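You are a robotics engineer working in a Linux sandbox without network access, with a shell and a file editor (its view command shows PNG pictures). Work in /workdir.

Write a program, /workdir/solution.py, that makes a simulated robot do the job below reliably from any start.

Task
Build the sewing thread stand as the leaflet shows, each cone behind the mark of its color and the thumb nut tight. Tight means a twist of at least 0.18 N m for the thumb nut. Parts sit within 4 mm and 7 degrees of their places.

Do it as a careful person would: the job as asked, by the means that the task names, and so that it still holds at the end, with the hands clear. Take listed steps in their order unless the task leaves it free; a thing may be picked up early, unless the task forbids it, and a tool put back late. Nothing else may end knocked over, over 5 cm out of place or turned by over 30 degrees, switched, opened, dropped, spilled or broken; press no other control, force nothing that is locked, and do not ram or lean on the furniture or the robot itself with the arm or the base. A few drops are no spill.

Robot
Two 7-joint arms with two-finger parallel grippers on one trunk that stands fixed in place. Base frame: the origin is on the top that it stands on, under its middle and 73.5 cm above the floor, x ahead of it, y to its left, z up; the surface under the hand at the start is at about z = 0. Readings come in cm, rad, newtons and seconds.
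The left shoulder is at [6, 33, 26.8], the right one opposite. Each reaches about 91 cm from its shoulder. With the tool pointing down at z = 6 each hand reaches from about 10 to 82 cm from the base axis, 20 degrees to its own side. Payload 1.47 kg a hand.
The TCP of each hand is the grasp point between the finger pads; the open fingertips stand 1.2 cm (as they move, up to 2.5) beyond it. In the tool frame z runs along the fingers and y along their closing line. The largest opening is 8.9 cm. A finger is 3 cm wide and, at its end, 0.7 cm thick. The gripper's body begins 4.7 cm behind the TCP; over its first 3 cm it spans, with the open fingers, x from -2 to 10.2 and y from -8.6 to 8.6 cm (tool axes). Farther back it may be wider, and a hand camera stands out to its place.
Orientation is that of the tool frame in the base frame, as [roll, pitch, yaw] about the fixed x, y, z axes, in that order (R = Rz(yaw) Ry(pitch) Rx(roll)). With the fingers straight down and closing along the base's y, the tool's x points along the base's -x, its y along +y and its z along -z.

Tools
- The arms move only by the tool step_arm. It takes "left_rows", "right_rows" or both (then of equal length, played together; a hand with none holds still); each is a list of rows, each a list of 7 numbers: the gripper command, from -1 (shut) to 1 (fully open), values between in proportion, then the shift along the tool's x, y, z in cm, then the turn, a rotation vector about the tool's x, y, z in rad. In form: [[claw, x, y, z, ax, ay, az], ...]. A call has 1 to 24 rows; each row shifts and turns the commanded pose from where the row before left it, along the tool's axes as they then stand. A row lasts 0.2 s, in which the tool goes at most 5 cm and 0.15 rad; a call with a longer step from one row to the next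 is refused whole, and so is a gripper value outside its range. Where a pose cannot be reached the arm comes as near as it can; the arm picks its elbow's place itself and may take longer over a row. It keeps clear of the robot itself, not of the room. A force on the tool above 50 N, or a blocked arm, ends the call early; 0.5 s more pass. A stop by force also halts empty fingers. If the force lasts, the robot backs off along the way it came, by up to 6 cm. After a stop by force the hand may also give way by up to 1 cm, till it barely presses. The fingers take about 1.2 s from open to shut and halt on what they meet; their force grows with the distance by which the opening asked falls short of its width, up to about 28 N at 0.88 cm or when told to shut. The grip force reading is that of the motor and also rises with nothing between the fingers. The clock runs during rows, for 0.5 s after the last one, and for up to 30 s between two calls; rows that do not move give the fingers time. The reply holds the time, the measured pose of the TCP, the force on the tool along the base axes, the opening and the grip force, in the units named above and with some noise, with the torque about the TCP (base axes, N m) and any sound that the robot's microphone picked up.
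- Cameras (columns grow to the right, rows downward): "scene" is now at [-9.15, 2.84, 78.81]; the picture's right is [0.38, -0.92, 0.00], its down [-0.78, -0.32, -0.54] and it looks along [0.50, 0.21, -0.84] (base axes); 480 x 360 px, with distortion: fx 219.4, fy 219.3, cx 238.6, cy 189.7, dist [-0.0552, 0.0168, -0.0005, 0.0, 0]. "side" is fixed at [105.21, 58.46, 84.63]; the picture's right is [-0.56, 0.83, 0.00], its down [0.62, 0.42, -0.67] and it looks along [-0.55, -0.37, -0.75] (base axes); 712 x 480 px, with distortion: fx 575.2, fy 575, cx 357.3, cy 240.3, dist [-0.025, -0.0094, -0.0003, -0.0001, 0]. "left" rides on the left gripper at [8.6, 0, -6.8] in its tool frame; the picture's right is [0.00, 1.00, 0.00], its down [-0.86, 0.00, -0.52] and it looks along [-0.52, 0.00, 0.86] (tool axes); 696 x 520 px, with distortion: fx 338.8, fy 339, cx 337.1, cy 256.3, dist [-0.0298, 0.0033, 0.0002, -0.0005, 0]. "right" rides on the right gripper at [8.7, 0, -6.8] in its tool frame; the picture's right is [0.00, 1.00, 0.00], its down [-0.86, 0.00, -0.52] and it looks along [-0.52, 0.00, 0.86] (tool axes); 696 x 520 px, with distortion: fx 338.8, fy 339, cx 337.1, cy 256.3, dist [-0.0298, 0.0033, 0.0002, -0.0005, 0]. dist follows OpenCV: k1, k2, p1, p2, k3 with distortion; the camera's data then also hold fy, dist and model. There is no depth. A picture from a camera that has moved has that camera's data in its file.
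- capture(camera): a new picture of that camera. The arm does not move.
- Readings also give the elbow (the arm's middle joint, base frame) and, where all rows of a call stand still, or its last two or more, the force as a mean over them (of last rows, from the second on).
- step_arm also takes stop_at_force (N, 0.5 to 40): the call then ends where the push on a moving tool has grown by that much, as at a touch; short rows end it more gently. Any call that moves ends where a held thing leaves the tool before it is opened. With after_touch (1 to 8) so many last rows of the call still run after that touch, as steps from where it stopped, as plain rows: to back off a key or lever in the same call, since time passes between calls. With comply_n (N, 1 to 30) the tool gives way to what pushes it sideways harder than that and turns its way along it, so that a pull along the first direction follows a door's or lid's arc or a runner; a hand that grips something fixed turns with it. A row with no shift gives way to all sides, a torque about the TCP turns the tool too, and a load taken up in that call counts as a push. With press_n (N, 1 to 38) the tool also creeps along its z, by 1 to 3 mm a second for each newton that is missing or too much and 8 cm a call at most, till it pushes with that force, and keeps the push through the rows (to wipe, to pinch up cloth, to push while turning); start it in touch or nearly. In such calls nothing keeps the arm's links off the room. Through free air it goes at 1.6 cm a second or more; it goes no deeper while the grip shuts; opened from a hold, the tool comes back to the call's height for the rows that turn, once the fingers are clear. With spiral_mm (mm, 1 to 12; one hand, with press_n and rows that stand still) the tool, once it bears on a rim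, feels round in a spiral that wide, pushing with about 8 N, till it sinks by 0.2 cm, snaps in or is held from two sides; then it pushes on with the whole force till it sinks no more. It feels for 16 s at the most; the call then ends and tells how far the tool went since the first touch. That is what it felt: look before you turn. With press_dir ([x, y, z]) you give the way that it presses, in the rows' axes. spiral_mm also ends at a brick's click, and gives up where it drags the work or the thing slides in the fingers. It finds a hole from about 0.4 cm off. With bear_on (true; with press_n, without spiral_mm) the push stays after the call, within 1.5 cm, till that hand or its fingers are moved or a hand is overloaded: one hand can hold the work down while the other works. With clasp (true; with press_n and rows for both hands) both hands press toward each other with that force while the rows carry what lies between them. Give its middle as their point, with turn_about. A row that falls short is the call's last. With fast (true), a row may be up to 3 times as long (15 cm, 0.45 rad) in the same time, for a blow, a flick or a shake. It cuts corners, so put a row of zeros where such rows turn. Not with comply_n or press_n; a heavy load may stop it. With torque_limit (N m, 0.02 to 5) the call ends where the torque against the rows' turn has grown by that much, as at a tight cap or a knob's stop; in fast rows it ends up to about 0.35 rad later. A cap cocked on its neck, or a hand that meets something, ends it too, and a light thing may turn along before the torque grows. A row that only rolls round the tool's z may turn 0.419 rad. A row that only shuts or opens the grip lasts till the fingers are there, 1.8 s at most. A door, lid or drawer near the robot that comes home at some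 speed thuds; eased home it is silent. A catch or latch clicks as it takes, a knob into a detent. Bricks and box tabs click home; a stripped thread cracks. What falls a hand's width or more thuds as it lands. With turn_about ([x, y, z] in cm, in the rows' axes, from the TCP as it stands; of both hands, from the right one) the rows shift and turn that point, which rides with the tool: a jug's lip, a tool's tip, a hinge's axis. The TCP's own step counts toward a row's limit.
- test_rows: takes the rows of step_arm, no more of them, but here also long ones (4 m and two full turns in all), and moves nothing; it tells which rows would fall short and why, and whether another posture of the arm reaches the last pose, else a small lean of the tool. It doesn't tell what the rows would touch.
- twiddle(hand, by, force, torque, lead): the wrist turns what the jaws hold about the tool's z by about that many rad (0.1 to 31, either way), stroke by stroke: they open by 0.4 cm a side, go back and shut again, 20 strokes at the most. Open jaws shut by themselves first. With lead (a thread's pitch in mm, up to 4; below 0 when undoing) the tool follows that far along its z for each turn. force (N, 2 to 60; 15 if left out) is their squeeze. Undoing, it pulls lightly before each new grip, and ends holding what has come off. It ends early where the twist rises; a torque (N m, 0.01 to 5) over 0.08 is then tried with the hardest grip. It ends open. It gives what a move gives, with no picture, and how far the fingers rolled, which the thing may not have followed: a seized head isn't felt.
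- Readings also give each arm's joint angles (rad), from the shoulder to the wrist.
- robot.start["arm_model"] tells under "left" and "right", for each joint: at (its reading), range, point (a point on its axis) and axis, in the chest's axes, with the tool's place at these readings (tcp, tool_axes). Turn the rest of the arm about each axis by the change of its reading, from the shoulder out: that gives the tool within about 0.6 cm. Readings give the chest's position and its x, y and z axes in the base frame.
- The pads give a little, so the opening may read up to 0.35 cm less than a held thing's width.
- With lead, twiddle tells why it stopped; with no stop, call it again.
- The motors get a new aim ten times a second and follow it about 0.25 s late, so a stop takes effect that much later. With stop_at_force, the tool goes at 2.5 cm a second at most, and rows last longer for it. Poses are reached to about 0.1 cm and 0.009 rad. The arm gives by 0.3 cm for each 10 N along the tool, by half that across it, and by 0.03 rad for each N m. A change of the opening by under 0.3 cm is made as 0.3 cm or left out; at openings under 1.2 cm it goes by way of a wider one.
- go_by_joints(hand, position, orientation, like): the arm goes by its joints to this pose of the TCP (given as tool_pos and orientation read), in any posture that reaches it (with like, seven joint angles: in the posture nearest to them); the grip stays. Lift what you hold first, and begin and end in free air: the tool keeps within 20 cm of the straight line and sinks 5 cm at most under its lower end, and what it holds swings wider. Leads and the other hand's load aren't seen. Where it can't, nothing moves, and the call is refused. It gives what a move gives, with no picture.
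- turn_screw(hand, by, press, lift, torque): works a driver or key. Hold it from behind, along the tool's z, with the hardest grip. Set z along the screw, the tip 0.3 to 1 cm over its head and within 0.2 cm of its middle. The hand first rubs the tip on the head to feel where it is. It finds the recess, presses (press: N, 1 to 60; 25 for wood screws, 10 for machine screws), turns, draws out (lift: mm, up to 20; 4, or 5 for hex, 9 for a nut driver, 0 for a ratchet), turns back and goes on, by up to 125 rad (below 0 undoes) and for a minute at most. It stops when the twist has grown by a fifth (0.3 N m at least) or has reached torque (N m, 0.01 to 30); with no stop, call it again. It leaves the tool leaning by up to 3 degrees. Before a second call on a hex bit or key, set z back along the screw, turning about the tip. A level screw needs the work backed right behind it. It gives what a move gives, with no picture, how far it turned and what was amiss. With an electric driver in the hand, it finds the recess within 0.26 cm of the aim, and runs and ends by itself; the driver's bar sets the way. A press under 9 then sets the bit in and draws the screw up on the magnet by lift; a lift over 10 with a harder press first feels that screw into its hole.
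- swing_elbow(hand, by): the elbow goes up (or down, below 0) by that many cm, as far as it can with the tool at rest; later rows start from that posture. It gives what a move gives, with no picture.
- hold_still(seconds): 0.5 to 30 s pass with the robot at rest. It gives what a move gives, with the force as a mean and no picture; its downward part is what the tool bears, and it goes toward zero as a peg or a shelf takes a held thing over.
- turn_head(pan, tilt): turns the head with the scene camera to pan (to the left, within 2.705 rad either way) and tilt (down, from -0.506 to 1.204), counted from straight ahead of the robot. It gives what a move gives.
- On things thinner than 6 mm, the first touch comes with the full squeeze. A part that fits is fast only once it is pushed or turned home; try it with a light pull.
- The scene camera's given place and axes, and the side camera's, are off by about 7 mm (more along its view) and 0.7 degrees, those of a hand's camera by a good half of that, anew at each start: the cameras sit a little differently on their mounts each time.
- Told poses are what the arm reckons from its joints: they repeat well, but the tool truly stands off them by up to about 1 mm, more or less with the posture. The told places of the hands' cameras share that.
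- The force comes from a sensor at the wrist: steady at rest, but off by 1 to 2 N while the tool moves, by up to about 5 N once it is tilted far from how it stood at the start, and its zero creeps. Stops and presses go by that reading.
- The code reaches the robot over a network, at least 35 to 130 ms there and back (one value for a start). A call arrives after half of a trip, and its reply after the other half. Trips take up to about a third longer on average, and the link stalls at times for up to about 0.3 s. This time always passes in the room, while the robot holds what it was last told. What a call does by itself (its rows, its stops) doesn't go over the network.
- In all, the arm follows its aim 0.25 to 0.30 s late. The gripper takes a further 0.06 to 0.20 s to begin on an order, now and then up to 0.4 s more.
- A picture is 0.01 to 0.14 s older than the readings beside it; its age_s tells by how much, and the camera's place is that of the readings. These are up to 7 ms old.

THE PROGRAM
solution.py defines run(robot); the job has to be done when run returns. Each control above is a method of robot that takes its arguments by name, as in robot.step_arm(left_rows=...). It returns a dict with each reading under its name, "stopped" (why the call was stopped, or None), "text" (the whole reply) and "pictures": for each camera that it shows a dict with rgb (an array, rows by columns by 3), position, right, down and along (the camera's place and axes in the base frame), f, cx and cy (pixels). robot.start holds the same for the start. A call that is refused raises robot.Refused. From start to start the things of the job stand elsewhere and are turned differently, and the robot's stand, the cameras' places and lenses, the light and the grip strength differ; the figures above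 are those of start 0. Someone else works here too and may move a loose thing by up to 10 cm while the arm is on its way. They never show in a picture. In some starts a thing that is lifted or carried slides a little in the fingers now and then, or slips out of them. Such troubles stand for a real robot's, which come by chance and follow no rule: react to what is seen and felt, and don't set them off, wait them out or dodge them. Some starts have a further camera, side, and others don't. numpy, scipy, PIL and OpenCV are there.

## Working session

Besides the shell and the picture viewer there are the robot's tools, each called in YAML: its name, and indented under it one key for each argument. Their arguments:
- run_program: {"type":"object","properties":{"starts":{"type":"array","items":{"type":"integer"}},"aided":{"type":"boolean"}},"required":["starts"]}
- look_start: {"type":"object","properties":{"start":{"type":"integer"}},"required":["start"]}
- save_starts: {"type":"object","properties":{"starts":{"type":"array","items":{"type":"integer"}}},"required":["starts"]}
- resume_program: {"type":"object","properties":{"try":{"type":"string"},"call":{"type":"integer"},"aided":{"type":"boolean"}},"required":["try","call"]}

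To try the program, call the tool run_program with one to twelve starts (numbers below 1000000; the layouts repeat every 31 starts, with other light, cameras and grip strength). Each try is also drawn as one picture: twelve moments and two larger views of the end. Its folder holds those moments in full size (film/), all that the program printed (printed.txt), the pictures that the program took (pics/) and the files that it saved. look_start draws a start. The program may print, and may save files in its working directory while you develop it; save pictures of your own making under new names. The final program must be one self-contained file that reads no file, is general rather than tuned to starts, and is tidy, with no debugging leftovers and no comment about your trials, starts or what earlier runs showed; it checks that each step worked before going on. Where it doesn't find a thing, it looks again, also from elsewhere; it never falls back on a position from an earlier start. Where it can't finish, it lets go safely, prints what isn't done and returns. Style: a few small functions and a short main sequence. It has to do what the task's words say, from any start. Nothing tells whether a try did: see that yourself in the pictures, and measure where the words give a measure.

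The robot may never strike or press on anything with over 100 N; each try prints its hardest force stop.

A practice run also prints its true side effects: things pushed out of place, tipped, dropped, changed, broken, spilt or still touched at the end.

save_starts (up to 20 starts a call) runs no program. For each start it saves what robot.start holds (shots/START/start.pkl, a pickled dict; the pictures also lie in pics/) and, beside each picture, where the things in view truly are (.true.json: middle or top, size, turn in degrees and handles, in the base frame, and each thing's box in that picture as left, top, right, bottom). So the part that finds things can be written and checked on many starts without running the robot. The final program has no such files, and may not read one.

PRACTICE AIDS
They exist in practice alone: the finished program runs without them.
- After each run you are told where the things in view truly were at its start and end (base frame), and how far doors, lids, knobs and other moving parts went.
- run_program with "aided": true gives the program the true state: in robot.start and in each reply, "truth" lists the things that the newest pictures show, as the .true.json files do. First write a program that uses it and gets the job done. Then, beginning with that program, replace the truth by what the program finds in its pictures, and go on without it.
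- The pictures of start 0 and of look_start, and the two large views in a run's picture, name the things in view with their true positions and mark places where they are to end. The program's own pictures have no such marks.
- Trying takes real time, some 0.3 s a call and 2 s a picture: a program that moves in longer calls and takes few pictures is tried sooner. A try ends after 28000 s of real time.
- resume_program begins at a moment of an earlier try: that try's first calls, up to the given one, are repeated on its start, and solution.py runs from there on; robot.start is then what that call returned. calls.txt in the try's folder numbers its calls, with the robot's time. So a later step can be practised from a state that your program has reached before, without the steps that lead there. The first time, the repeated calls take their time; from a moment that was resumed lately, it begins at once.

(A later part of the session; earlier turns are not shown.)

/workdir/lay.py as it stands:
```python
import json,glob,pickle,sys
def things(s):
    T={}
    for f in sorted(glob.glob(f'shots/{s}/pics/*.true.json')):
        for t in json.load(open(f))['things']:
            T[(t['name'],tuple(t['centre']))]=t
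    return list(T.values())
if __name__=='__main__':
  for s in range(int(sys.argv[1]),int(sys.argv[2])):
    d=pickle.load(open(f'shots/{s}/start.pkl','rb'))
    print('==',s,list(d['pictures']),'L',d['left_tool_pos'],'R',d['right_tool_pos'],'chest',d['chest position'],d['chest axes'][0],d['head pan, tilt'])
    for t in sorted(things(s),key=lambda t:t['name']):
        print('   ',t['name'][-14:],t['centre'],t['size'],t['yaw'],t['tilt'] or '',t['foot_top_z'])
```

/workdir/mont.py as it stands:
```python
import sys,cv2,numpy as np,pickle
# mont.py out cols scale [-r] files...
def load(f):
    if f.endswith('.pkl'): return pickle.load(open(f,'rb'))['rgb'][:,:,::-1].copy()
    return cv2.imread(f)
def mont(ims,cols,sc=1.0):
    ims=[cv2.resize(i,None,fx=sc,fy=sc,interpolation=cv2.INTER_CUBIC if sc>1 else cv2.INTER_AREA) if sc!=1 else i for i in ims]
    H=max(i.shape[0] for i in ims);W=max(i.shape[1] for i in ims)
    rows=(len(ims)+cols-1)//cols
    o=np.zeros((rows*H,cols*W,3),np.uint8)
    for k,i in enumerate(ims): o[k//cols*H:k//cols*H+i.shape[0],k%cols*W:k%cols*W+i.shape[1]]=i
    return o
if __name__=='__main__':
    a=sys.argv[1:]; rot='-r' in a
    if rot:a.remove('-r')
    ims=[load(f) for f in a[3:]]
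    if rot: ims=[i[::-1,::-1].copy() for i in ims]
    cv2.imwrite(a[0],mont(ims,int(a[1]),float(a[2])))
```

```bash
cd /workdir && cat dev/lg.sh; cat dev/v.py; cat dev/off.py; ls runs | tail -30; cat runs/016_start3/printed.txt | cut -c1-200 | head -40
```

```text
#!/bin/sh
# lg.sh run from to
awk -v a=${2:-0} -v b=${3:-99999} '{n=substr($1,2)+0; if(n>=a&&n<=b) print}' runs/$1/log.txt | grep -v "force on the tool changed" | sed 's/np.float64//g; s/  */ /g' | cut -c1-${4:-170}
# v.py [raw] cols run:n,n,.. run:n..
exec(open('/workdir/dev/off.py').read())
a=sys.argv[1:]; raw=a[0]=='raw'; a=a[raw:]; cols=int(a[0]); ims=[]
for s in a[1:]:
    run,ns=s.split(':')
    for n in ns.split(','):
        v=vload(run,int(n)); im=draw(v,[] if raw else v.things[4:]); cv2.putText(im,run+' v'+n,(5,15),0,.5,(0,0,255),1); ims.append(im)
while len(ims)%cols: ims.append(0*ims[0])
cv2.imwrite('/workdir/pics/v.png',np.vstack([np.hstack(ims[i:i+cols]) for i in range(0,len(ims),cols)]))
import sys,glob,pickle,time,os
exec(''.join(open(f).read() for f in sorted(glob.glob('/workdir/src/[a-y]_*.py'))),globals())
np.set_printoptions(precision=2,suppress=True,linewidth=220)
def tool_of(st,h='left'):
    T=np.eye(4);T[:3,:3]=Rotation.from_euler('xyz',st[h+'_orientation']).as_matrix();T[:3,3]=st[h+'_tool_pos'];return T
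def cam_of(p):
    T=np.eye(4);T[:3,:3]=Rotation.from_matrix(np.array([p['right'],p['down'],p['along']]).T).as_matrix();T[:3,3]=p['position'];return T
def load(f,mount=None):
    p=pickle.load(open(f,'rb'))
    if 'left_orientation' not in p['st']:
        m=frame([8.63,0,-6.75,-.4265,-.4243,1.5297]); t=shift(.01,.1,.03)@cam_of(p)@inv(m); return View(p,t,m if mount is None else mount,8.88)
    t=tool_of(p['st'])
    return View(p,t,inv(t)@cam_of(p) if mount is None else mount,p['st']['left_finger_gap'])
def draw(v,things,k=1,others=True,crop=None):
    im=v.rgb.clip(0,255).astype(np.uint8)[:,:,::-1].copy(); o=np.zeros(2)
    if crop is not None:
        c=v.project(np.eye(4),np.array([crop[0]],float))[0]; r=crop[1]; o=np.rint(c-r)
        im=cv2.warpAffine(im,np.array([[1,0,-o[0]],[0,1,-o[1]]],float),(2*r,2*r))
    im=cv2.resize(im,None,fx=k,fy=k,interpolation=cv2.INTER_CUBIC)
    for t in things:
        w=v.visible_edges(t.shape,t.pose,[x for x in things if x is not t and x.name not in('board','leaflet')] if others else [])
        px,n=v.trace(t.shape,t.pose,w); c=v.closeness(t.shape,t.pose,w,1.5)>0
        for p,ok in zip(px,c): cv2.circle(im,tuple(np.rint(((p-o+.5)*k-.5)*16).astype(int)),16 if k>1.5 else 10,(0,255,0) if ok else (255,0,255),-1,cv2.LINE_AA,4)
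    return im
sys.path.insert(0,'/workdir')
from mont import mont
SH=dict(table=TABLE,pillar=PILLAR,leaflet=LEAFLET,board=BOARD,foot=FOOT,**{k:SEARCHES[k].shape for k in KINDS})
def vload(run,n):
    d=pickle.load(open('/workdir/runs/%s/v%03d.pkl'%(run,n),'rb')); p=dict(d['p']); p['rgb']=cv2.imdecode(p['rgb'],1)
    v=View(p,d['tool'],d['mount'],d['gap']); v.things=[Thing(a,SH[a],b,c) for a,b,c in d['things']]; v.truth=d['truth']; v.held=d['held']; v.n=n
    return v
011_start4
011_start6
012_start0
012_start4
012_start6
012_start7
013_start0
013_start11
013_start15
013_start16
013_start20
013_start4
013_start6
013_start7
014_start0
014_start15
014_start20
014_start4
015_start1
015_start22
015_start24
015_start26
015_start3
015_start30
016_start1
016_start22
016_start28
016_start3
016_start30
016_start9
[70] TEST DROP mast [51.  3.  7.]
[71] Setback: the mast slipped out.
[156] Setback: the spindle does not sit in its place.
[211] TEST DROP spindle [43. 16.  5.]
[212] Setback: the spindle slipped out.
[346] TEST DROP holder [ 4. 15.  5.]
[347] Setback: the holder slipped out.
[387] Setback: no clear way for the arm.
[388] Setback: no place to look from.
[389] Setback: no place to look from.
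[390] Setback: no place to look from.
[391] Setback: no place to look from.
[392] Setback: no place to look from.
[393] Setback: no place to look from.
[394] Setback: no place to look from.
[395] Setback: no place to look from.
[397] Not done: the holder is not fitted; the holder is not fitted; the yellow cone is not fitted; the blue cone is not fitted; the red cone is not fitted; the guide is not fitted; the nut is not fitt
```

```bash
cd /workdir && dev/lg.sh 016_start3 120 440 230 | grep -v -E 'find (leaflet|board)|centre|slow|place ' | head -90
```

```text
[121 243s] grip v32 sup 0.79 moved [ 0.02 -0.01 -0.04 0.11 0.01 -0. ] err(mm) [ 0. -0.3 0.6] tilt 0.4/1
[121 243s] foot v32 True sup 0.87 moved [-0.5 0.14 -0.2 -0.02 0.06 -0.23] err(mm) [-0.8 0.6 1.5] tilt 0.1/0
[125 251s] lower -0.23 F [1.3, -0.5, 0.1] gap 2.88
[126 253s] lower -0.02 F [0.7, 0.5, 0.6] gap 2.88
[130 260s] sight v33 mast sup 0.63 moved [ 0.05 0.45 -0.08 0.75 -0.72 -0.25] err(mm) [ 0.2 -0.2 0.3] tilt 0.9/0
[130 260s] TAKE left spindle [35.72 19.9 0.95] grip 0 open 2.8 hand 16 tilt 1 lean 15 head -135
[135 266s] sight v34 spindle sup 0.84 moved [-0.27 -0.25 0.06 -0.19 -0.1 -0. ] err(mm) [-0.3 0.5 0.2] tilt 0.8/0
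[138 272s] sight v35 spindle sup 0.91 moved [-0.52 0.42 0.06 0.28 -0.1 -0. ] err(mm) [0.3 0.8 0.2] tilt 0.8/0
[140 275s] taken gap 0.8
[142 280s] PUT spindle [51.42 12.93 2.46] tilt 0 hand 15
[144 281s] grip v36 sup 0.83 moved [-2.66 -0.01 -3.32 -0.02 0.15 -0. ] err(mm) [ 1.2 3. -3.6] tilt 0.0/1
[144 281s] foot v36 True sup 0.83 moved [ 0.41 0.06 -0.23 0. 0. 0.16] err(mm) [-0.3 0.6 1.3] tilt 0.1/0
[151 291s] lower -0.17 F [1.7, 1.7, 2.8] gap 0.8
[152 292s] lower -0.41 F [2.5, 0.8, 1.3] gap 0.8
[156 299s] sight v37 spindle sup 0.80 moved [-0.16 0.04 0.01 -0.21 -0.93 -0. ] err(mm) [ 0.3 1. -3.2] tilt 0.6/0
[156 299s] PRINT Setback: the spindle does not sit in its place. (sup 0.80 v37)
[185 340s] foot v38 True sup 0.85 moved [-0.31 -0.28 -0.04 0. 0.03 0.07] err(mm) [-0.6 0.4 1.3] tilt 0.1/0
[185 340s] loose v38 c[33, 10, 5] c[23, 9, 5] c[75, 8, 5] g[76, 23, 3] h[4, 15, 2] h[86, 8, 3] h[61, 25, 3] n[21, 25, 2] s[31, 20, 5] s[27, 20, 5] missing ['spindle']
[196 371s] TAKE left spindle [31.1 20.17 1.03] grip 0 open 2.8 hand 16 tilt 1 lean 15 head -135
[201 380s] sight v50 spindle sup 0.79 moved [-0.25 0.27 0.05 0.04 -0.1 -0. ] err(mm) [-0.6 0.7 0.9] tilt 1.5/0
[204 385s] sight v51 spindle sup 0.74 moved [-0.22 0.38 0. 0.32 -0.07 -0. ] err(mm) [-0.3 0.7 0.9] tilt 1.3/0
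[206 389s] taken gap 0.8
[208 394s] PUT spindle [42.94 13.28 2.43] tilt 0 hand 15
[210 395s] grip v52 sup 0.83 moved [-1.83 -0.06 0.47 -0.04 1.6 -0. ] err(mm) [0.8 1.1 1.4] tilt 1.8/1
[210 395s] foot v52 True sup 0.77 moved [ 1.29 0.1 0. 0.01 -0.04 0.02] err(mm) [0.7 0.4 1.3] tilt 0.1/0
[211 397s] TEST DROP spindle [42.55 16.26 5.35]
[212 398s] PRINT Setback: the spindle slipped out. (sup 0.77 v52)
[241 439s] foot v53 True sup 0.86 moved [-1. -0.15 0.25 0.01 -0.04 -0.06] err(mm) [-0.3 0.3 1.5] tilt 0.1/0
[241 439s] loose v53 c[34, 10, 5] c[23, 9, 5] c[75, 8, 5] g[76, 23, 3] h[4, 15, 2] h[86, 8, 3] h[61, 25, 3] n[21, 25, 2] s[27, 20, 5] missing ['spindle']
[241 439s] fallen spindle v53 [([42.9, 21.6, 1.4], 90, 0.64), ([42.8, 21.6, 1.4], 90, 0.64), ([43.1, 21.6, 2.3], 75, 0.47), ([43.3, 21.3, 2.4], 86, 0.42)]
[255 487s] fallen spindle v62 [([42.9, 21.4, 1.4], 89, 0.68), ([42.9, 21.4, 1.4], 89, 0.64), ([42.9, 21.4, 1.4], 90, 0.63), ([42.9, 21.5, 1.4], 91, 0.63)]
[255 487s] HUNT spindle v53 [([42.9, 21.4, 1.4], 'err(mm) [ 0.5 -1.7 1.2] tilt 88.9/90')]
[255 487s] TAKE left spindle [42.61 17.48 1.35] grip 1 open 2.8 hand 9 tilt 89 lean 80 head 87
[261 499s] sight v65 spindle sup 0.45 moved [ 0.25 -0.97 0.35 0.34 0.33 0. ] err(mm) [ 1.7 -1.4 0.8] tilt 89.2/90
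[264 505s] sight v66 spindle sup 0.64 moved [-0.68 1.22 -0.05 0.04 0.02 0. ] err(mm) [ 0.5 -1.4 1.4] tilt 89.2/90
[267 510s] taken gap 0.8
[270 523s] PUT spindle [42.97 13.28 2.44] tilt 0 hand 80
[272 524s] grip v67 sup 0.88 moved [-0.19 -0.02 -0.16 0.03 -0.02 -0.01] err(mm) [ 0.9 1.3 -0.3] tilt 0.1/1
[272 524s] foot v67 True sup 0.76 moved [ 0.26 1.8 -0.48 0.02 0.03 0.05] err(mm) [0. 2.1 1. ] tilt 0.1/0
[278 533s] lower -0.39 F [1.3, -1.2, 0.7] gap 0.8
[279 535s] lower -0.08 F [1.2, -0.8, 1.8] gap 0.8
[283 541s] sight v68 spindle sup 0.66 moved [ 0.06 -0.28 0.04 0.52 0.31 -0. ] err(mm) [-0. 1.7 -0.2] tilt 0.7/0
[283 541s] TAKE left spindle [26.59 20.4 0.96] grip 0 open 2.8 hand 15 tilt 1 lean 15 head -150
[289 550s] sight v69 spindle sup 0.81 moved [-0.81 0.39 0.09 -0.21 -0.38 -0. ] err(mm) [-0.5 0.8 0.3] tilt 1.2/0
[292 555s] sight v70 spindle sup 0.79 moved [-0.56 0.52 0.09 0.29 -0.15 -0. ] err(mm) [0.3 0.9 0.4] tilt 1.1/0
[294 559s] taken gap 0.8
[296 566s] PUT spindle [59.99 12.7 2.41] tilt 0 hand 15
[298 567s] grip v71 sup 0.79 moved [-1.34 -0. -0.14 -0.02 1.22 -0. ] err(mm) [-0.5 1. 0.8] tilt 1.0/1
[298 567s] foot v71 True sup 0.79 moved [-0.61 -1.64 0.21 0.01 0.05 -0.03] err(mm) [-0.7 0.5 1.2] tilt 0.1/0
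[305 577s] lower -0.44 F [0.5, 0.4, 0.2] gap 0.8
[306 578s] lower -0.03 F [0.5, 0.2, 0.8] gap 0.8
[310 585s] sight v72 spindle sup 0.62 moved [ 0.09 -0.18 0. -0.03 0.49 0. ] err(mm) [-0.5 0.6 0.5] tilt 0.5/0
[310 585s] TAKE left holder [60.91 25.02 1.13] grip 0 open 4.5 hand 35 tilt 0 lean 35 head -75
[316 594s] sight v73 holder sup 0.73 moved [-0.02 0.33 -0.52 0.15 -0.18 -0. ] err(mm) [-0.6 0.2 1.8] tilt 0.2/0
[319 600s] sight v74 holder sup 0.88 moved [-0.36 -0.19 -0.16 -0.02 -0.37 0. ] err(mm) [-0.9 0.6 1.6] tilt 0.1/0
[321 603s] taken gap 2.4
[323 608s] PUT holder [51.41 12.97 3.83] tilt 0 hand 35
[325 609s] grip v75 sup 0.69 moved [ 0.36 -0.14 -0.72 0.03 -0.73 0.01] err(mm) [-0.2 0.9 1.3] tilt 1.0/0
[325 609s] foot v75 True sup 0.79 moved [ 0.68 0.06 -0.21 0.01 0.02 -0.03] err(mm) [0. 0.5 1. ] tilt 0.1/0
[325 609s] sight v75 spindle sup 0.56 moved [-0.01 0.01 0. -0.3 -0.19 -0. ] err(mm) [-0.1 0.8 0.7] tilt 0.4/0
[328 616s] lower -0.33 F [0.4, -0.1, 0.4] gap 2.4
[330 622s] lower 0.03 F [-0.1, 0.4, 1.3] gap 2.4
[334 629s] sight v76 holder sup 0.82 moved [ 0.2 -0.4 0.39 -0.51 -0.34 -0. ] err(mm) [-0.4 0.7 1.7] tilt 0.6/0
[334 629s] TAKE left holder [ 4. 15.07 0.11] grip 0 open 4.5 hand 35 tilt 0 lean 35 head 165
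[340 642s] sight v77 holder sup 0.77 moved [-1.25 -0. -0.19 0.71 -0.72 0. ] err(mm) [ 0.5 -0.4 0.9] tilt 1.3/0
[343 648s] sight v78 holder sup 0.95 moved [-0.75 0.23 0.33 -0.44 0.3 -0. ] err(mm) [ 1. -1. 1.2] tilt 0.8/0
[345 650s] taken gap 2.48
[346 655s] TEST DROP holder [ 4.13 15.01 5.03]
[347 656s] PRINT Setback: the holder slipped out. (sup 0.95 v78)
[376 699s] foot v79 True sup 0.84 moved [-0.46 -0.16 0.11 0. -0.01 0.03] err(mm) [-0.4 0.3 1.1] tilt 0.1/0
[376 699s] loose v79 c[33, 10, 5] c[23, 9, 5] c[75, 8, 5] g[76, 23, 3] h[86, 8, 3] n[21, 25, 2] missing ['holder']
[376 699s] fallen holder v79 [([3.0, 9.9, 2.0], 113, 0.91), ([3.1, 9.9, 2.1], 113, 0.9), ([3.3, 10.1, 2.7], 48, 0.52), ([3.7, 10.2, 3.3], 53, 0.51)]
[386 749s] fallen holder v88 [([2.8, 9.8, 1.6], 113, 0.9), ([2.8, 9.8, 1.6], 114, 0.9), ([2.8, 9.8, 1.6], 113, 0.9), ([2.8, 9.8, 1.6], 113, 0.88)]
[386 749s] HUNT holder v79 [([2.8, 9.8, 1.6], 'err(mm) [-0.5 -0.1 0.8] tilt 113.3/114')]
[386 749s] no plan holder [2.85 9.79 1.58] depth 6.6
[386 749s] no plan holder [2.85 9.79 1.58] depth 0.0
[386 749s] TAKE left holder [86.07 7.64 1. ] grip 0 open 4.5 hand 35 tilt 0 lean 35 head -30
[387 760s] PRINT Setback: no clear way for the arm. (sup 0.67 v89)
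[397 790s] PRINT Not done: the holder is not fitted; the holder is not fitted; the yellow cone is not fitted; the blue cone is not fitted; the red cone is not fitted; the guide is not fitted; the nut is not fitted; the stand is no
[397 790s] END cpu 281 mem 460
```

```bash
cd /workdir && sed -n '374,400p' runs/016_start3/calls.txt | cut -c1-330; python dev/v.py 2 016_start3:88,89
```

```text
374 698.2 s go_by_joints
375 699.3 s hold_still
376 699.4 s capture
377 730.5 s go_by_joints
378 735.0 s go_by_joints
379 736.4 s go_by_joints
380 737.5 s hold_still
381 737.5 s capture
382 740.0 s go_by_joints
383 746.4 s go_by_joints
384 747.8 s go_by_joints
385 748.8 s hold_still
386 748.9 s capture
387 760.4 s step_arm
388 762.4 s step_arm
389 765.2 s step_arm
390 768.1 s step_arm
391 771.1 s step_arm
392 773.9 s step_arm
393 776.9 s step_arm
394 779.8 s step_arm
395 782.9 s step_arm
396 785.7 s step_arm
397 790.2 s step_arm
```

View /workdir/pics/v.png

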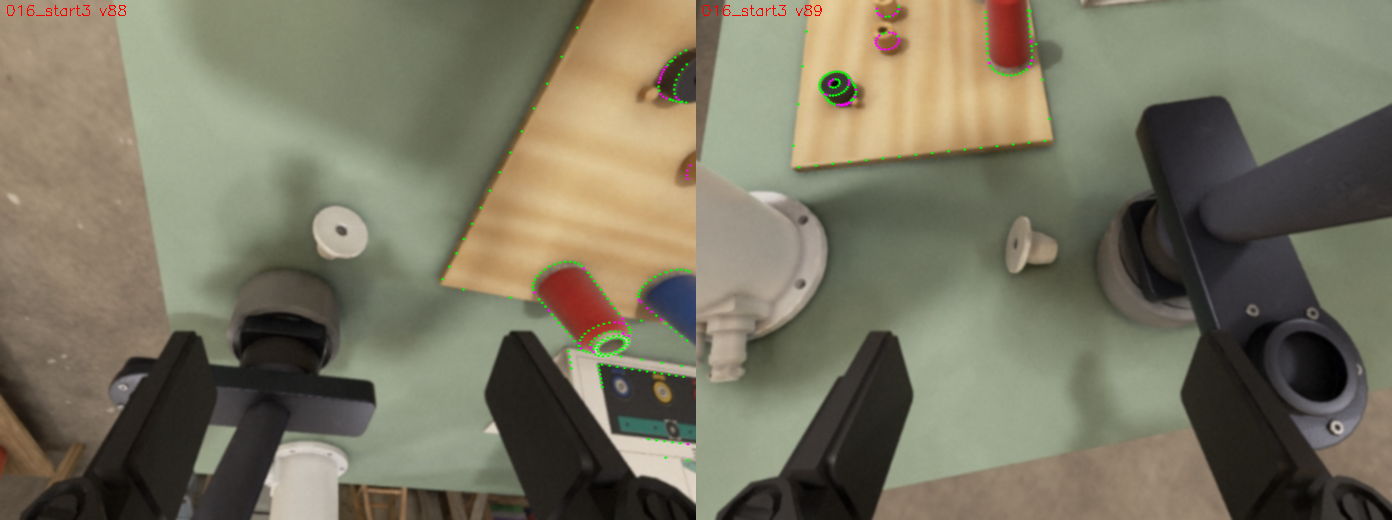

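```bash
cd /workdir && cat dev/t3.py; cat dev/t9.py; cat dev/t8.py
```

```text
exec(open('/workdir/dev/off.py').read())
from lay import things as truth
import types
def world(s):
    T=truth(s); st=pickle.load(open(f'shots/{s}/start.pkl','rb')); g=lambda n:[t for t in T if n in t['name']]
    b=[t for t in g('parts board')][0]; by=(b['yaw']+90)%180-90; B=shift(*b['centre'][:2])@turn(z=by)
    f=g('foot')[0]; fy={6:-104,8:177,11:-71,15:-96,28:-136,29:104}.get(s%31,by); F=shift(*f['centre'][:2],.9)@turn(z=fy)@shift(y=2.07)
    l=(g('leaflet') or [dict(centre=[51,-8.4],yaw=179)])[0]; L=shift(*l['centre'][:2])@turn(z=(l['yaw']+90)%180+90)@shift(y=-9.65,z=.3)@turn(x=LEAFLET_SLOPE)
    W=[Thing('table',TABLE,np.eye(4)),Thing('board',BOARD,B),Thing('foot',FOOT,F),Thing('leaflet',LEAFLET,L)]+[Thing('pillar',PILLAR,shift(x,y)) for x,y in((6,33),(6,-33),(0,0))]
    for n,k in (('mast','mast'),('spindle','spindle'),('holder','holder'),('mini','cone'),('guide','guide'),('nut','nut')):
        for t in g(n):
            sh=SH[k]; R=turn(z=by)
            if t['tilt']>5:
                c=(inv(B)@[*t['centre'],1])[:2]; a=(0 if c[0]>0 else 180) if abs(c[0])-38>abs(c[1])-11.75 else (90 if c[1]>0 else -90); R=turn(z=by+a)@turn(y=t['tilt'])
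            W.append(Thing(k,sh,shift(*t['centre'])@R@shift(z=-sh.height/2),t['name'].split()[0] if k=='cone' else ''))
    r=types.SimpleNamespace(start=st)
    return W,Arm(r,'left'),Arm(r,'right'),F
if __name__=='__main__':
  for s in eval(sys.argv[1]):
    W,A,Rr,F=world(s); t0=time.time(); o=''
    for k,places in (('mast',[shift(0,-6,1.4)]),('spindle',[shift(x,0,1.4) for x in(0,8.5,-8.5)]),('holder',[shift(x,0,2.8) for x in(0,8.5,-8.5)]),('cone',[shift(x,0,3.3) for x in(0,8.5,-8.5)]),('guide',[shift(0,-6,14.9)]),('nut',[shift(0,-6,16.4)])):
        P=[t for t in W if t.name==k]
        if k=='cone': P.sort(key=lambda t:['yellow','red','blue'].index(t.colour))
        if k=='spindle': P.sort(key=lambda t:-t.pose[0,3])
        o+=' '+k[0].upper()
        for t,p in zip(P,places):
            g=plan_carry(A,t,Goal(lambda _:[F@p@h for h in KINDS[k].turns if h[2,2]>0],KINDS[k].depth),W)
            if g is None: o+=' NONE(%.0f,%.0f)'%tuple(t.pose[:2,3])
            else: o+=' %d'%round(np.degrees(np.arctan2(g.grasp[2,0],-g.grasp[2,2])))
            t.pose=F@p
    print(s,o,'%.0fs'%(time.time()-t0),flush=True)
# Monte Carlo: fallen parts round the stand -> is there a plan?
import sys; ARG=sys.argv[1:]; exec(open('/workdir/dev/t3.py').read().split("if __name__")[0])
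LIES={'cone':[(0,0),(95,0),(95,0),(95,0),(180,0)],'holder':[(0,0),(114,0),(114,0),(180,0)],'spindle':[(90,0)],'nut':[(0,0),(90,0),(180,0)],'guide':[(0,0),(0,90)],'mast':[(87,0),(87,90)]}
def scene(kind,seed):
    rng=np.random.default_rng(seed); s=int(rng.integers(31)); W,A,_,F=world(s)
    b=Bench.__new__(Bench); b.arm=A; g=lambda n:[t for t in W if t.name==n]
    b.fixed=g('table')+g('pillar'); b.leaflet,b.board,b.foot=g('leaflet')[0],g('board')[0],g('foot')[0]
    b.loose=[t for t in W if t.name in KINDS]; b.fitted={}; b.steps=leaflet_steps(('blue','yellow','red'))
    step=rng.choice([x for x in b.steps if x.name==kind])
    for x in b.steps:
        t=[p for p in b.loose if x.takes(p)][0]
        if x is step: break
        t.pose=place_of(b,x); b.loose.remove(t); b.fitted[x]=t
    for _ in range(999):
        p=F@shift(rng.uniform(-17,17),rng.uniform(-14,8)); tilt,roll=LIES[kind][rng.integers(len(LIES[kind]))]
        on=lambda o:o.shape.solids[0].distance(apply(inv(o.pose),np.array([[*p[:2,3],o.pose[2,3]+.3]])))[0]<0
        z=2.3 if on(b.foot) else .9 if on(b.board) else 0
        t.pose=shift(*p[:2,3],z)@turn(z=rng.uniform(0,360))@resting(t.shape,turn(y=tilt)@(turn(x=roll) if kind=='guide' else turn(z=roll)))
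        if np.isfinite(crowding(apply(shift(z=.12)@t.pose,t.shape.skin),.03,b.around(t))) and all(t.shape.distance(apply(inv(t.pose)@o.pose,o.shape.skin)).min()>-.05 for o in b.parts if o is not t): break
    return b,step,t,s,tilt
def movable(b,t,obs): return plan_carry(b.arm,t,aside(b,t,t,False),obs)
if __name__=='__main__':
  kind=ARG[0]; cnt={}
  if ARG[2:]: _c=crowding; crowding=lambda p,m,o:_c(p,np.multiply(m,.6),o)
  for seed in range(int(ARG[1])):
    b,step,t,s,tilt=scene(kind,seed); t0=time.time()
    if plan_carry(b.arm,t,goal_of(b,step),b.things): r='direct'
    elif movable(b,t,b.things): r='aside'
    else:
        r='NONE'
        for label,names in (('cones',['cone']),('holders',['cone','holder']),('spindles',['cone','holder','spindle']),('mast',['mast','guide']),('all',list(KINDS))):
            if movable(b,t,[o for o in b.things if o.name not in names]): r=label; break
        print(seed,'lay',s,step,'tilt',tilt,(inv(b.foot.pose)@[*middle(t),1])[:3].round(1),'axis',(inv(b.foot.pose)@t.pose)[:3,2].round(1),r,'%.0fs'%(time.time()-t0),flush=True)
    cnt[r]=cnt.get(r,0)+1
  print(kind,cnt)
# stage 1 of the hunt on logged drops: run first_view name
exec(open('/workdir/dev/off.py').read())
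for run,n0,name in [('013_start20',30,'spindle'),('013_start0',40,'holder')]+[(a,int(b),c) for a,b,c in (x.split(':') for x in sys.argv[1:])]:
    B=[vload(run,n) for n in range(1,10)]; ref=vload(run,16); V=[vload(run,n) for n in range(n0,n0+9)]
    for b in B: b.mount=ref.mount; b.contrast[b.covered_by(ref.things[7:])]=0
    known=V[0].things; hand=vload(run,n0-1).tool[:3,3]; lost=min([t for t in known if t.name==name],key=lambda t:norm(middle(t)-hand)); known=[t for t in known if t is not lost]
    t0=time.time(); news=[v.unexplained(known[7:],B) for v in V]; s=SEARCHES[name]; t1=time.time()
    G=standing_poses(s,V,known)[:3]; t2=time.time(); G+=sweep(s,news,busy_spots(s,news),s.fallen)[:12]; t3=time.time()
    F=fit_fallen(name,V,news,G,known); print(run,name,len(s.fallen),'times',np.diff([t0,t1,t2,t3,time.time()]))
    for t,q in sorted(F,key=lambda f:-f[1])[:6]: print('  ',middle(t),'tilt %.0f q %.2f sup %.2f'%(tilt_between(t.pose,np.eye(4)),q,support(t.shape,t.pose,V,known)))
    print('  true',{(tuple(x['centre']),x['tilt']) for v in V for x in v.truth if {'cone':'mini'}.get(name,name) in x['name']})
    best=pick(F,1,0); ims=[]
    for v in news:
        im=draw(v,best); im[v.edge]=(0,0,255); ims.append(im)
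    cv2.imwrite('pics/h_%s.png'%run,np.vstack([np.hstack(ims[i:i+3]) for i in (0,3,6)]))
```

```bash
cd /workdir && cat runs/016_start22/printed.txt | cut -c1-140 | head -40; dev/lg.sh 016_start22 640 830 200 | grep -v -E 'find (leaflet|board)|centre|slow|place ' | head -60
```

```text
[147] TEST DROP spindle [63. 16.  6.]
[148] Setback: the spindle slipped out.
[236] TEST DROP holder [50. 13. 10.]
[237] Setback: the holder slipped out.
[320] TEST DROP holder [53. 15. 12.]
[321] Setback: the holder slipped out.
[382] Setback: the holder could not be taken as it lay, so room was made.
[517] TEST DROP cone [21.  7. 21.]
[518] Setback: the cone slipped out.
[567] TEST DROP cone [36. 12. 13.]
[568] Setback: the cone slipped out.
[658] Setback: the red cone could not be taken as it lay, so room was made.
[731] Setback: the spindle is not where it was.
[779] Setback: the spindle is not where it was.
[825] Setback: the spindle is not where it was.
[875] Setback: the spindle is not where it was.
[922] Setback: the spindle is not where it was.
[971] Setback: the spindle is not where it was.
[1023] Setback: the spindle is not where it was.
[1071] Setback: the spindle is not where it was.
[1079] Not done: the red cone is not fitted; the guide is not fitted; the nut is not fitted; the stand is not known to be tight and whole.
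[645 1338s] sight v138 cone sup 0.74 moved [-0.15 0.66 -0.07 -0.12 -0.4 0. ] err(mm) [-0.2 0.7 -0.8] tilt 94.8/95
[648 1344s] sight v139 cone sup 0.81 moved [ 0.31 -0.78 -0.17 0.04 0.2 -0. ] err(mm) [-0.3 0.7 0.2] tilt 94.6/95
[650 1348s] taken gap 7.07
[654 1362s] PUT cone [29.21 6.45 2.92] tilt 90 hand 0
[656 1367s] lower 0.20 F [-0.7, -0.4, 1.4] gap 7.07
[658 1373s] PRINT Setback: the red cone could not be taken as it lay, so room was made. (sup 0.81 v139)
[687 1411s] foot v140 True sup 0.92 moved [ 0.1 0.16 -0.07 0.02 0.01 0.01] err(mm) [-0.7 1.8 -1. ] tilt 0.2/0
[687 1411s] loose v140 g[75, 24, 2] n[16, 21, 2] c[47, 24, 4] c[26, 8, 3] missing []
[687 1411s] TAKE left cone blue [47.07 24.19 0.84] grip 0 open 5.8 hand 20 tilt 0 lean 20 head -105
[692 1440s] sight v149 cone sup 0.99 moved [ 0.87 -0.14 -0.26 -0.15 -0.15 -0. ] err(mm) [-0.8 0.1 -0.7] tilt 0.1/0
[695 1446s] sight v150 cone sup 0.88 moved [ 0.18 -0.34 0.66 -0.02 0.06 0. ] err(mm) [-1.2 -0. -0. ] tilt 0.2/0
[697 1449s] taken gap 3.8
[700 1462s] PUT cone [41.45 12.76 4.11] tilt 0 hand 21
[702 1463s] grip v151 sup 0.77 moved [ 0.2 -0.01 -0.01 0.08 -0. 0.01] err(mm) [ 0.1 0.2 -0.1] tilt 0.4/0
[702 1463s] foot v151 True sup 0.96 moved [ 0.42 0.01 -0.19 0.01 0.01 -0.04] err(mm) [-0.3 1.8 -1.2] tilt 0.3/0
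[702 1463s] sight v151 spindle sup 0.77 moved [-0.02 0.03 -0. -0.61 -0.64 -0. ] err(mm) [-0.4 0.7 -0.4] tilt 1.0/1
[709 1474s] lower -0.36 F [0.0, -0.2, 0.0] gap 3.8
[710 1479s] lower 0.08 F [-0.3, -0.1, 0.8] gap 3.8
[714 1486s] sight v152 cone sup 1.00 moved [ 0.46 0.56 0.39 -0.03 -0.53 0. ] err(mm) [0.6 1.3 0.4] tilt 0.8/0
[714 1486s] TAKE left cone red [29.24 6.68 3.11] grip 2 open 5.9 hand 15 tilt 95 lean 80 head 151
[720 1498s] sight v153 cone sup 0.82 moved [ 1.37 0.49 0.16 0.33 -0.68 -0. ] err(mm) [-1.2 1.3 -1.1] tilt 94.4/94
[723 1504s] sight v154 cone sup 0.88 moved [-0.59 0.07 0.73 0.03 0.15 0. ] err(mm) [-1.9 1.7 -0.6] tilt 94.5/94
[725 1507s] taken gap 3.8
[729 1526s] PUT cone [58.49 12.76 4.09] tilt 0 hand 80
[731 1527s] grip v155 sup 0.93 moved [ 0.03 -0.07 0.06 -0.02 -0.04 0.01] err(mm) [-0.5 0.6 -0. ] tilt 0.1/0
[731 1527s] foot v155 True sup 0.84 moved [-1.29 -0.76 -0.03 0.02 -0. 0.19] err(mm) [-1.5 1. -1.2] tilt 0.3/0
[731 1527s] PRINT Setback: the spindle is not where it was. (sup 0.00 v155)
[733 1534s] carry off [ 0.08 0.09 0.01 -0. -0. -0. ] [ 0.76 0.15 -0.92 -0.03 0.26 0.18 -0.21] [-0.79 -8.07 -1.54]
[736 1543s] carry off [-0. -0.07 -0.12 -0.01 0. 0. ] [ 0.75 0.1 -0.89 -0. 0.2 -0.02 -0.15] [-2.3 -4.24 -0.61]
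[755 1576s] carry off [-0.08 0.07 -0.01 -0. -0. 0. ] [ 0.73 0.22 -1.01 -0.02 0.71 0.07 -0.4 ] [-2.54 -9.66 -2.83]
[758 1581s] carry off [-0.01 -0.02 0.03 -0. 0. 0. ] [ 0.49 0.24 -1.14 -0.02 0.87 0.04 -0.35] [-1.79 -7.47 -3.61]
[761 1586s] carry off [-0.01 0.04 -0. -0. 0. 0. ] [ 2.19 1.11 -2.3 -0.01 0.78 0.05 -0.58] [ -5.86 -13.89 -3.78]
[763 1587s] foot v156 True sup 0.83 moved [ 0.79 0.55 0.32 0.01 0.01 -0.11] err(mm) [-0.8 1.5 -0.9] tilt 0.3/0
[763 1587s] GONE holder 0.6549295774647887
[763 1587s] loose v156 g[75, 24, 2] n[16, 21, 2] c[45, 15, 26] h[58, 13, 5] missing ['spindle']
[764 1606s] carry off [ 0.17 0.05 -0.06 -0. -0. -0.01] [ 1.09 0.36 -1.33 -0.04 0.56 0.17 -0.38] [ -1.65 -12.25 -3.5 ]
[768 1614s] carry off [ 0.01 0.03 -0.04 -0. -0.01 0. ] [ 2.38 0.61 -2.19 0.28 2. -0.41 -1.67] [-3.45 -8.09 -1.55]
[777 1636s] PUT cone [58.41 12.77 4.12] tilt 0 hand 80
[779 1637s] grip v168 sup 0.92 moved [-0.21 -0.03 0.03 -0.02 0.2 0. ] err(mm) [-1.1 1. 0.4] tilt 0.6/1
[779 1637s] foot v168 False sup 0.50 moved [-0. 0. -0. -0. -0. 0.] err(mm) [-0.8 1.5 -0.9] tilt 0.3/0
[779 1637s] PRINT Setback: the spindle is not where it was. (sup 0.00 v168)
[783 1652s] carry off [-0.01 0.05 0.03 0. 0. -0. ] [ 0.98 0.2 -1.21 0.01 0.33 -0.03 -0.26] [-3.98 -6.97 -1.44]
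[786 1656s] carry off [ 0.05 -0.03 -0.08 0.01 0. 0. ] [ 0.95 -0.2 -0.67 -0.03 -0.33 0.18 0.42] [13.85 6.7 -3.28]
[802 1685s] carry off [-0.07 0.02 -0.02 -0.01 0. -0. ] [ 0.73 0.22 -0.99 -0.03 0.7 0.07 -0.39] [-2.49 -9.5 -2.75]
[805 1690s] carry off [ 0.02 0.05 -0.01 0. 0.01 0. ] [ 0.48 0.22 -1.1 -0. 0.84 0.03 -0.34] [-1.91 -7.27 -3.24]
[808 1696s] carry off [-0.06 -0.08 -0.14 -0. -0. 0. ] [ 2.2 1.09 -2.3 -0.01 0.75 0.03 -0.56] [ -5.68 -13.49 -3.53]
[810 1697s] foot v169 True sup 0.85 moved [ 0.18 -0.03 0.1 0.03 0. 0.04] err(mm) [-0.6 1.5 -0.8] tilt 0.3/0
[810 1697s] GONE holder 0.6381118881118881
[810 1697s] loose v169 g[74, 24, 2] n[16, 21, 2] c[45, 15, 26] h[58, 13, 5] missing ['spindle']
[811 1718s] carry off [ 0.05 0.06 -0.02 -0. -0.01 -0.01] [ 1.08 0.34 -1.31 -0.04 0.54 0.16 -0.37] [ -1.67 -11.76 -3.21]
[815 1726s] carry off [-0.01 -0.1 -0.04 -0. 0. 0. ] [ 2.38 0.62 -2.21 0.27 1.94 -0.39 -1.62] [-3.66 -8.19 -1.62]
[823 1746s] PUT cone [58.42 12.77 4.13] tilt 0 hand 80
[825 1748s] grip v181 sup 0.92 moved [-0.04 0.03 -0.05 0.01 0.11 -0. ] err(mm) [0.1 0.7 0.5] tilt 0.3/0
[825 1748s] foot v181 True sup 0.78 moved [ 0.15 -0.65 -0.01 0. -0. -0.02] err(mm) [-0.4 0.9 -0.8] tilt 0.3/0
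[825 1748s] PRINT Setback: the spindle is not where it was. (sup 0.00 v181)
[829 1762s] carry off [-0.02 -0.14 0.04 -0. 0. 0. ] [ 1.06 0.45 -1.48 -0.01 0.59 0.03 -0.45] [ -5.24 -12.25 -4.55]
```

```bash
cd /workdir && python dev/v.py 2 016_start22:155,168,181,156
```

```text
(no output)
```

View /workdir/pics/v.png

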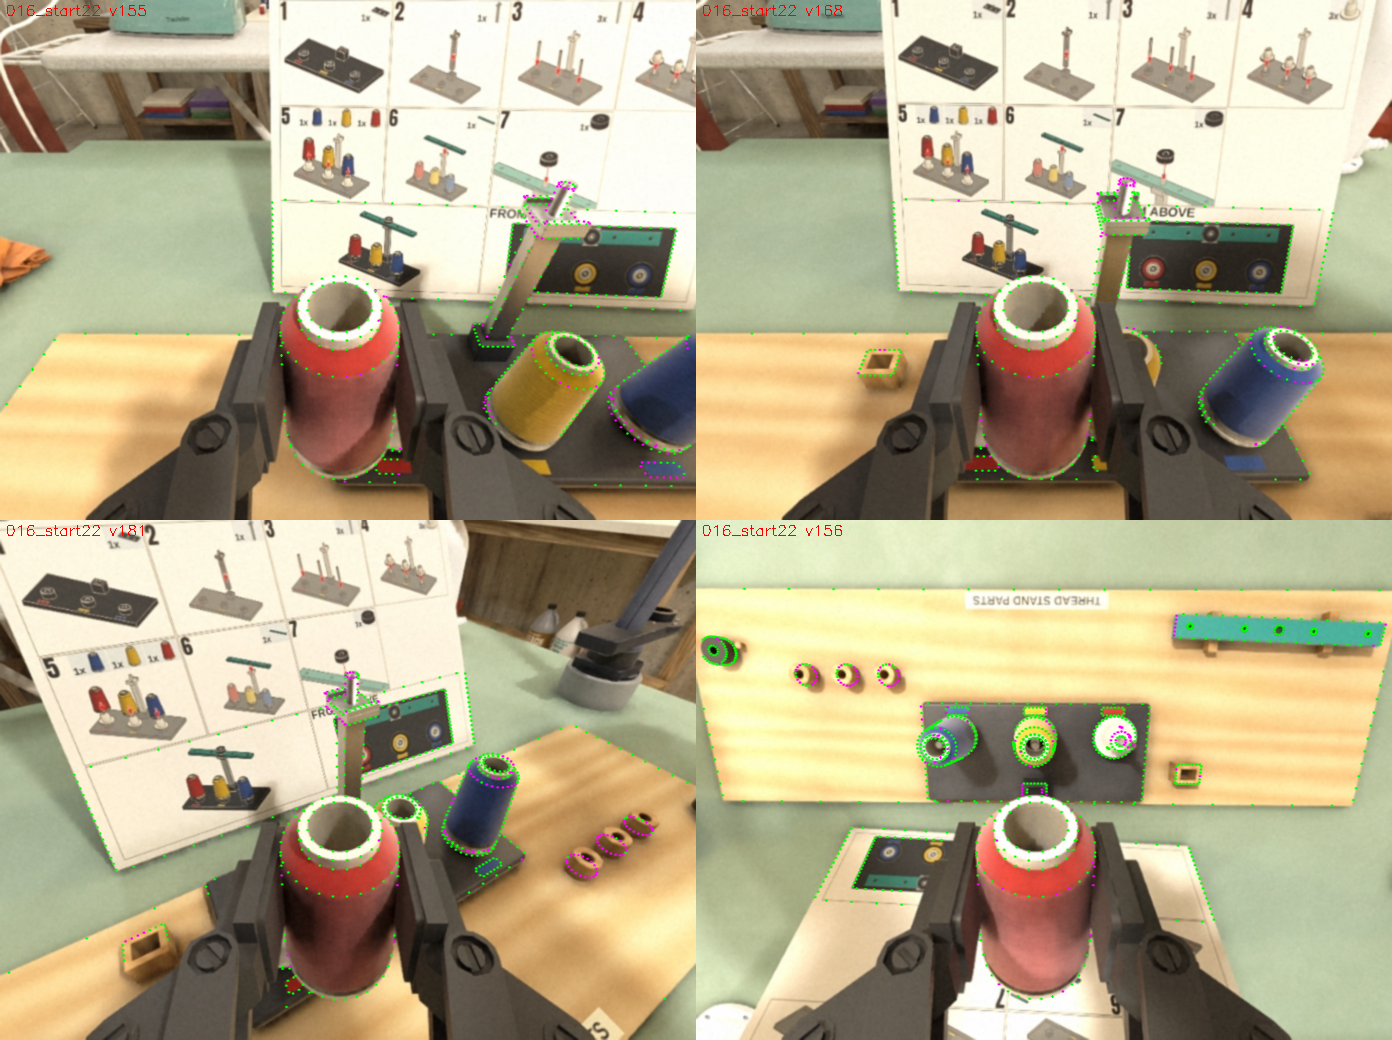

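```bash
cd /workdir && cat runs/016_start9/printed.txt | cut -c1-140 | head -30; dev/lg.sh 016_start9 240 360 200 | grep -v -E 'find (leaflet|board)|centre|slow|place ' | head -50
```

```text
[265] TEST DROP holder [67.  9. 14.]
[266] Setback: the holder slipped out.
[336] Setback: no way to put the spindle down.
[337] Setback: no way to put the spindle down.
[338] Setback: no way to put the spindle down.
[339] Setback: no way to put the spindle down.
[340] Setback: no way to put the spindle down.
[341] Setback: no way to put the spindle down.
[342] Setback: no way to put the spindle down.
[343] Setback: no way to put the spindle down.
[344] Setback: no way to put the spindle down.
[345] Setback: no way to put the spindle down.
[345] While letting go: no way to put the spindle down.
[347] TEST DROP spindle [44.  9.  3.]
[348] While letting go: test drop.
[350] Not done: the spindle is not fitted; the holder is not fitted; the yellow cone is not fitted; the blue cone is not fitted; the red con
[240 387s] PUT holder [42.35 12.25 3.73] tilt 0 hand 25
[242 388s] grip v44 sup 0.89 moved [-0.02 0.01 -0.04 0.01 -0.02 -0. ] err(mm) [-0.1 0.6 0.6] tilt 0.2/0
[242 388s] foot v44 True sup 0.79 moved [-0.23 -0.37 -0.12 0. 0. -0.01] err(mm) [0.1 0.5 0.2] tilt 0.2/0
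[242 388s] sight v44 spindle sup 0.34 moved [ 0.12 -0.12 0. 1.55 2.63 0. ] err(mm) [ 0.3 4.4 -12.6] tilt 7.1/0
[247 397s] lower -0.38 F [-0.6, 0.6, 0.6] gap 2.47
[248 403s] lower 0.34 F [-0.5, 0.8, 0.7] gap 2.47
[252 410s] sight v45 holder sup 0.88 moved [ 0.24 -1.32 -0.41 0.08 -0.36 0. ] err(mm) [-0.1 -0.2 3.2] tilt 0.4/0
[252 410s] TAKE left holder [81.2 6.42 0.98] grip 1 open 4.5 hand 20 tilt 0 lean -20 head -180
[258 423s] sight v46 holder sup 0.93 moved [ 0.45 -0.25 0.12 -0.01 -0.26 -0. ] err(mm) [-0.3 0.5 0.9] tilt 0.4/0
[261 430s] sight v47 holder sup 0.93 moved [ 0.14 0.39 0.24 -0.06 0.02 -0. ] err(mm) [-0.5 0.1 1.2] tilt 0.4/0
[263 433s] taken gap 2.47
[265 438s] step_arm F [-0.3, 0.3, 0.2] gap 3.41 heard: thud
[265 444s] TEST DROP holder [66.93 8.92 13.8 ]
[266 445s] PRINT Setback: the holder slipped out. (sup 0.93 v47)
[295 483s] foot v48 True sup 0.90 moved [-0.09 0.44 0.48 -0.02 -0. 0.11] err(mm) [0. 0.9 0.7] tilt 0.1/0
[295 483s] GONE spindle 0.1532258064516129
[295 483s] loose v48 c[33, 8, 5] c[27, 7, 5] c[75, 8, 5] g[75, 23, 3] n[20, 23, 2] missing ['holder', 'spindle']
[295 483s] fallen holder v48 [([67.1, 16.5, 2.5], 113, 0.85), ([67.1, 16.5, 2.5], 113, 0.85), ([67.1, 16.5, 2.5], 113, 0.85), ([67.6, 19.0, 3.7], 68, 0.43)]
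[309 530s] fallen holder v57 [([67.1, 16.5, 2.5], 113, 0.84), ([67.1, 16.5, 2.5], 113, 0.83), ([67.1, 16.5, 2.5], 113, 0.83), ([67.1, 16.5, 2.5], 113, 0.83)]
[309 530s] HUNT holder v48 [([67.1, 16.5, 2.5], 'err(mm) [-0.4 -0.4 0.9] tilt 113.0/114')]
[309 530s] fallen spindle v48 [([41.2, 6.0, 2.8], 90, 0.62), ([41.2, 6.0, 2.8], 91, 0.62), ([41.3, 6.1, 2.8], 75, 0.52), ([40.6, 5.0, 2.5], 64, 0.45)]
[324 575s] fallen spindle v60 [([41.3, 6.1, 2.7], 90, 0.62), ([41.3, 6.1, 2.6], 90, 0.62), ([41.3, 6.1, 2.6], 91, 0.61), ([41.3, 6.1, 2.7], 89, 0.61)]
[324 575s] HUNT spindle v48 [([41.3, 6.1, 2.7], 'err(mm) [-0.2 0.9 -0.5] tilt 90.5/90')]
[324 575s] no plan spindle [41.28 6.09 2.65] depth 1.4
[324 575s] no plan spindle [41.28 6.09 2.65] depth 1.4
[324 575s] no plan spindle [41.28 6.09 2.65] depth 1.4
[324 575s] no plan spindle [41.28 6.09 2.65] depth 0.0
[324 575s] TAKE left spindle [39.19 2.73 2.69] grip 1 open 2.8 hand 5 tilt 90 lean -85 head 58
[330 602s] sight v63 spindle sup 0.60 moved [-0.31 0.31 0.6 -0.03 -0.21 -0. ] err(mm) [-0.8 0.6 -0.9] tilt 89.7/90
[333 608s] sight v64 spindle sup 0.68 moved [ 0.28 0.01 0.83 -0.07 -0.08 -0. ] err(mm) [-1.3 -0.1 -0.7] tilt 89.8/90
[336 614s] taken gap 0.79
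[336 614s] PRINT Setback: no way to put the spindle down. (sup 0.68 v64)
[337 614s] PRINT Setback: no way to put the spindle down. (sup 0.68 v64)
[338 616s] PRINT Setback: no way to put the spindle down. (sup 0.68 v64)
[339 617s] PRINT Setback: no way to put the spindle down. (sup 0.68 v64)
[340 618s] PRINT Setback: no way to put the spindle down. (sup 0.68 v64)
[341 619s] PRINT Setback: no way to put the spindle down. (sup 0.68 v64)
[342 620s] PRINT Setback: no way to put the spindle down. (sup 0.68 v64)
[343 621s] PRINT Setback: no way to put the spindle down. (sup 0.68 v64)
[344 622s] PRINT Setback: no way to put the spindle down. (sup 0.68 v64)
[345 623s] PRINT Setback: no way to put the spindle down. (sup 0.68 v64)
[345 623s] PRINT While letting go: no way to put the spindle down. (sup 0.68 v64)
[347 628s] step_arm F [-0.2, 0.8, 1.9] gap 1.73 stops so far: 1, the hardest at 55 N|stopped in row 8 (left hand): the force on the tool passed its limit at 55 N (the readings are from after the stop)
[347 630s] TEST DROP spindle [44.12 8.7 2.58]
[348 631s] PRINT While letting go: test drop. (sup 0.68 v64)
[350 637s] PRINT Not done: the spindle is not fitted; the holder is not fitted; the yellow cone is not fitted; the blue cone is not fitted; the red cone is not fitted; the guide is not fitted; the nut
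[350 637s] END cpu 191 mem 460
```

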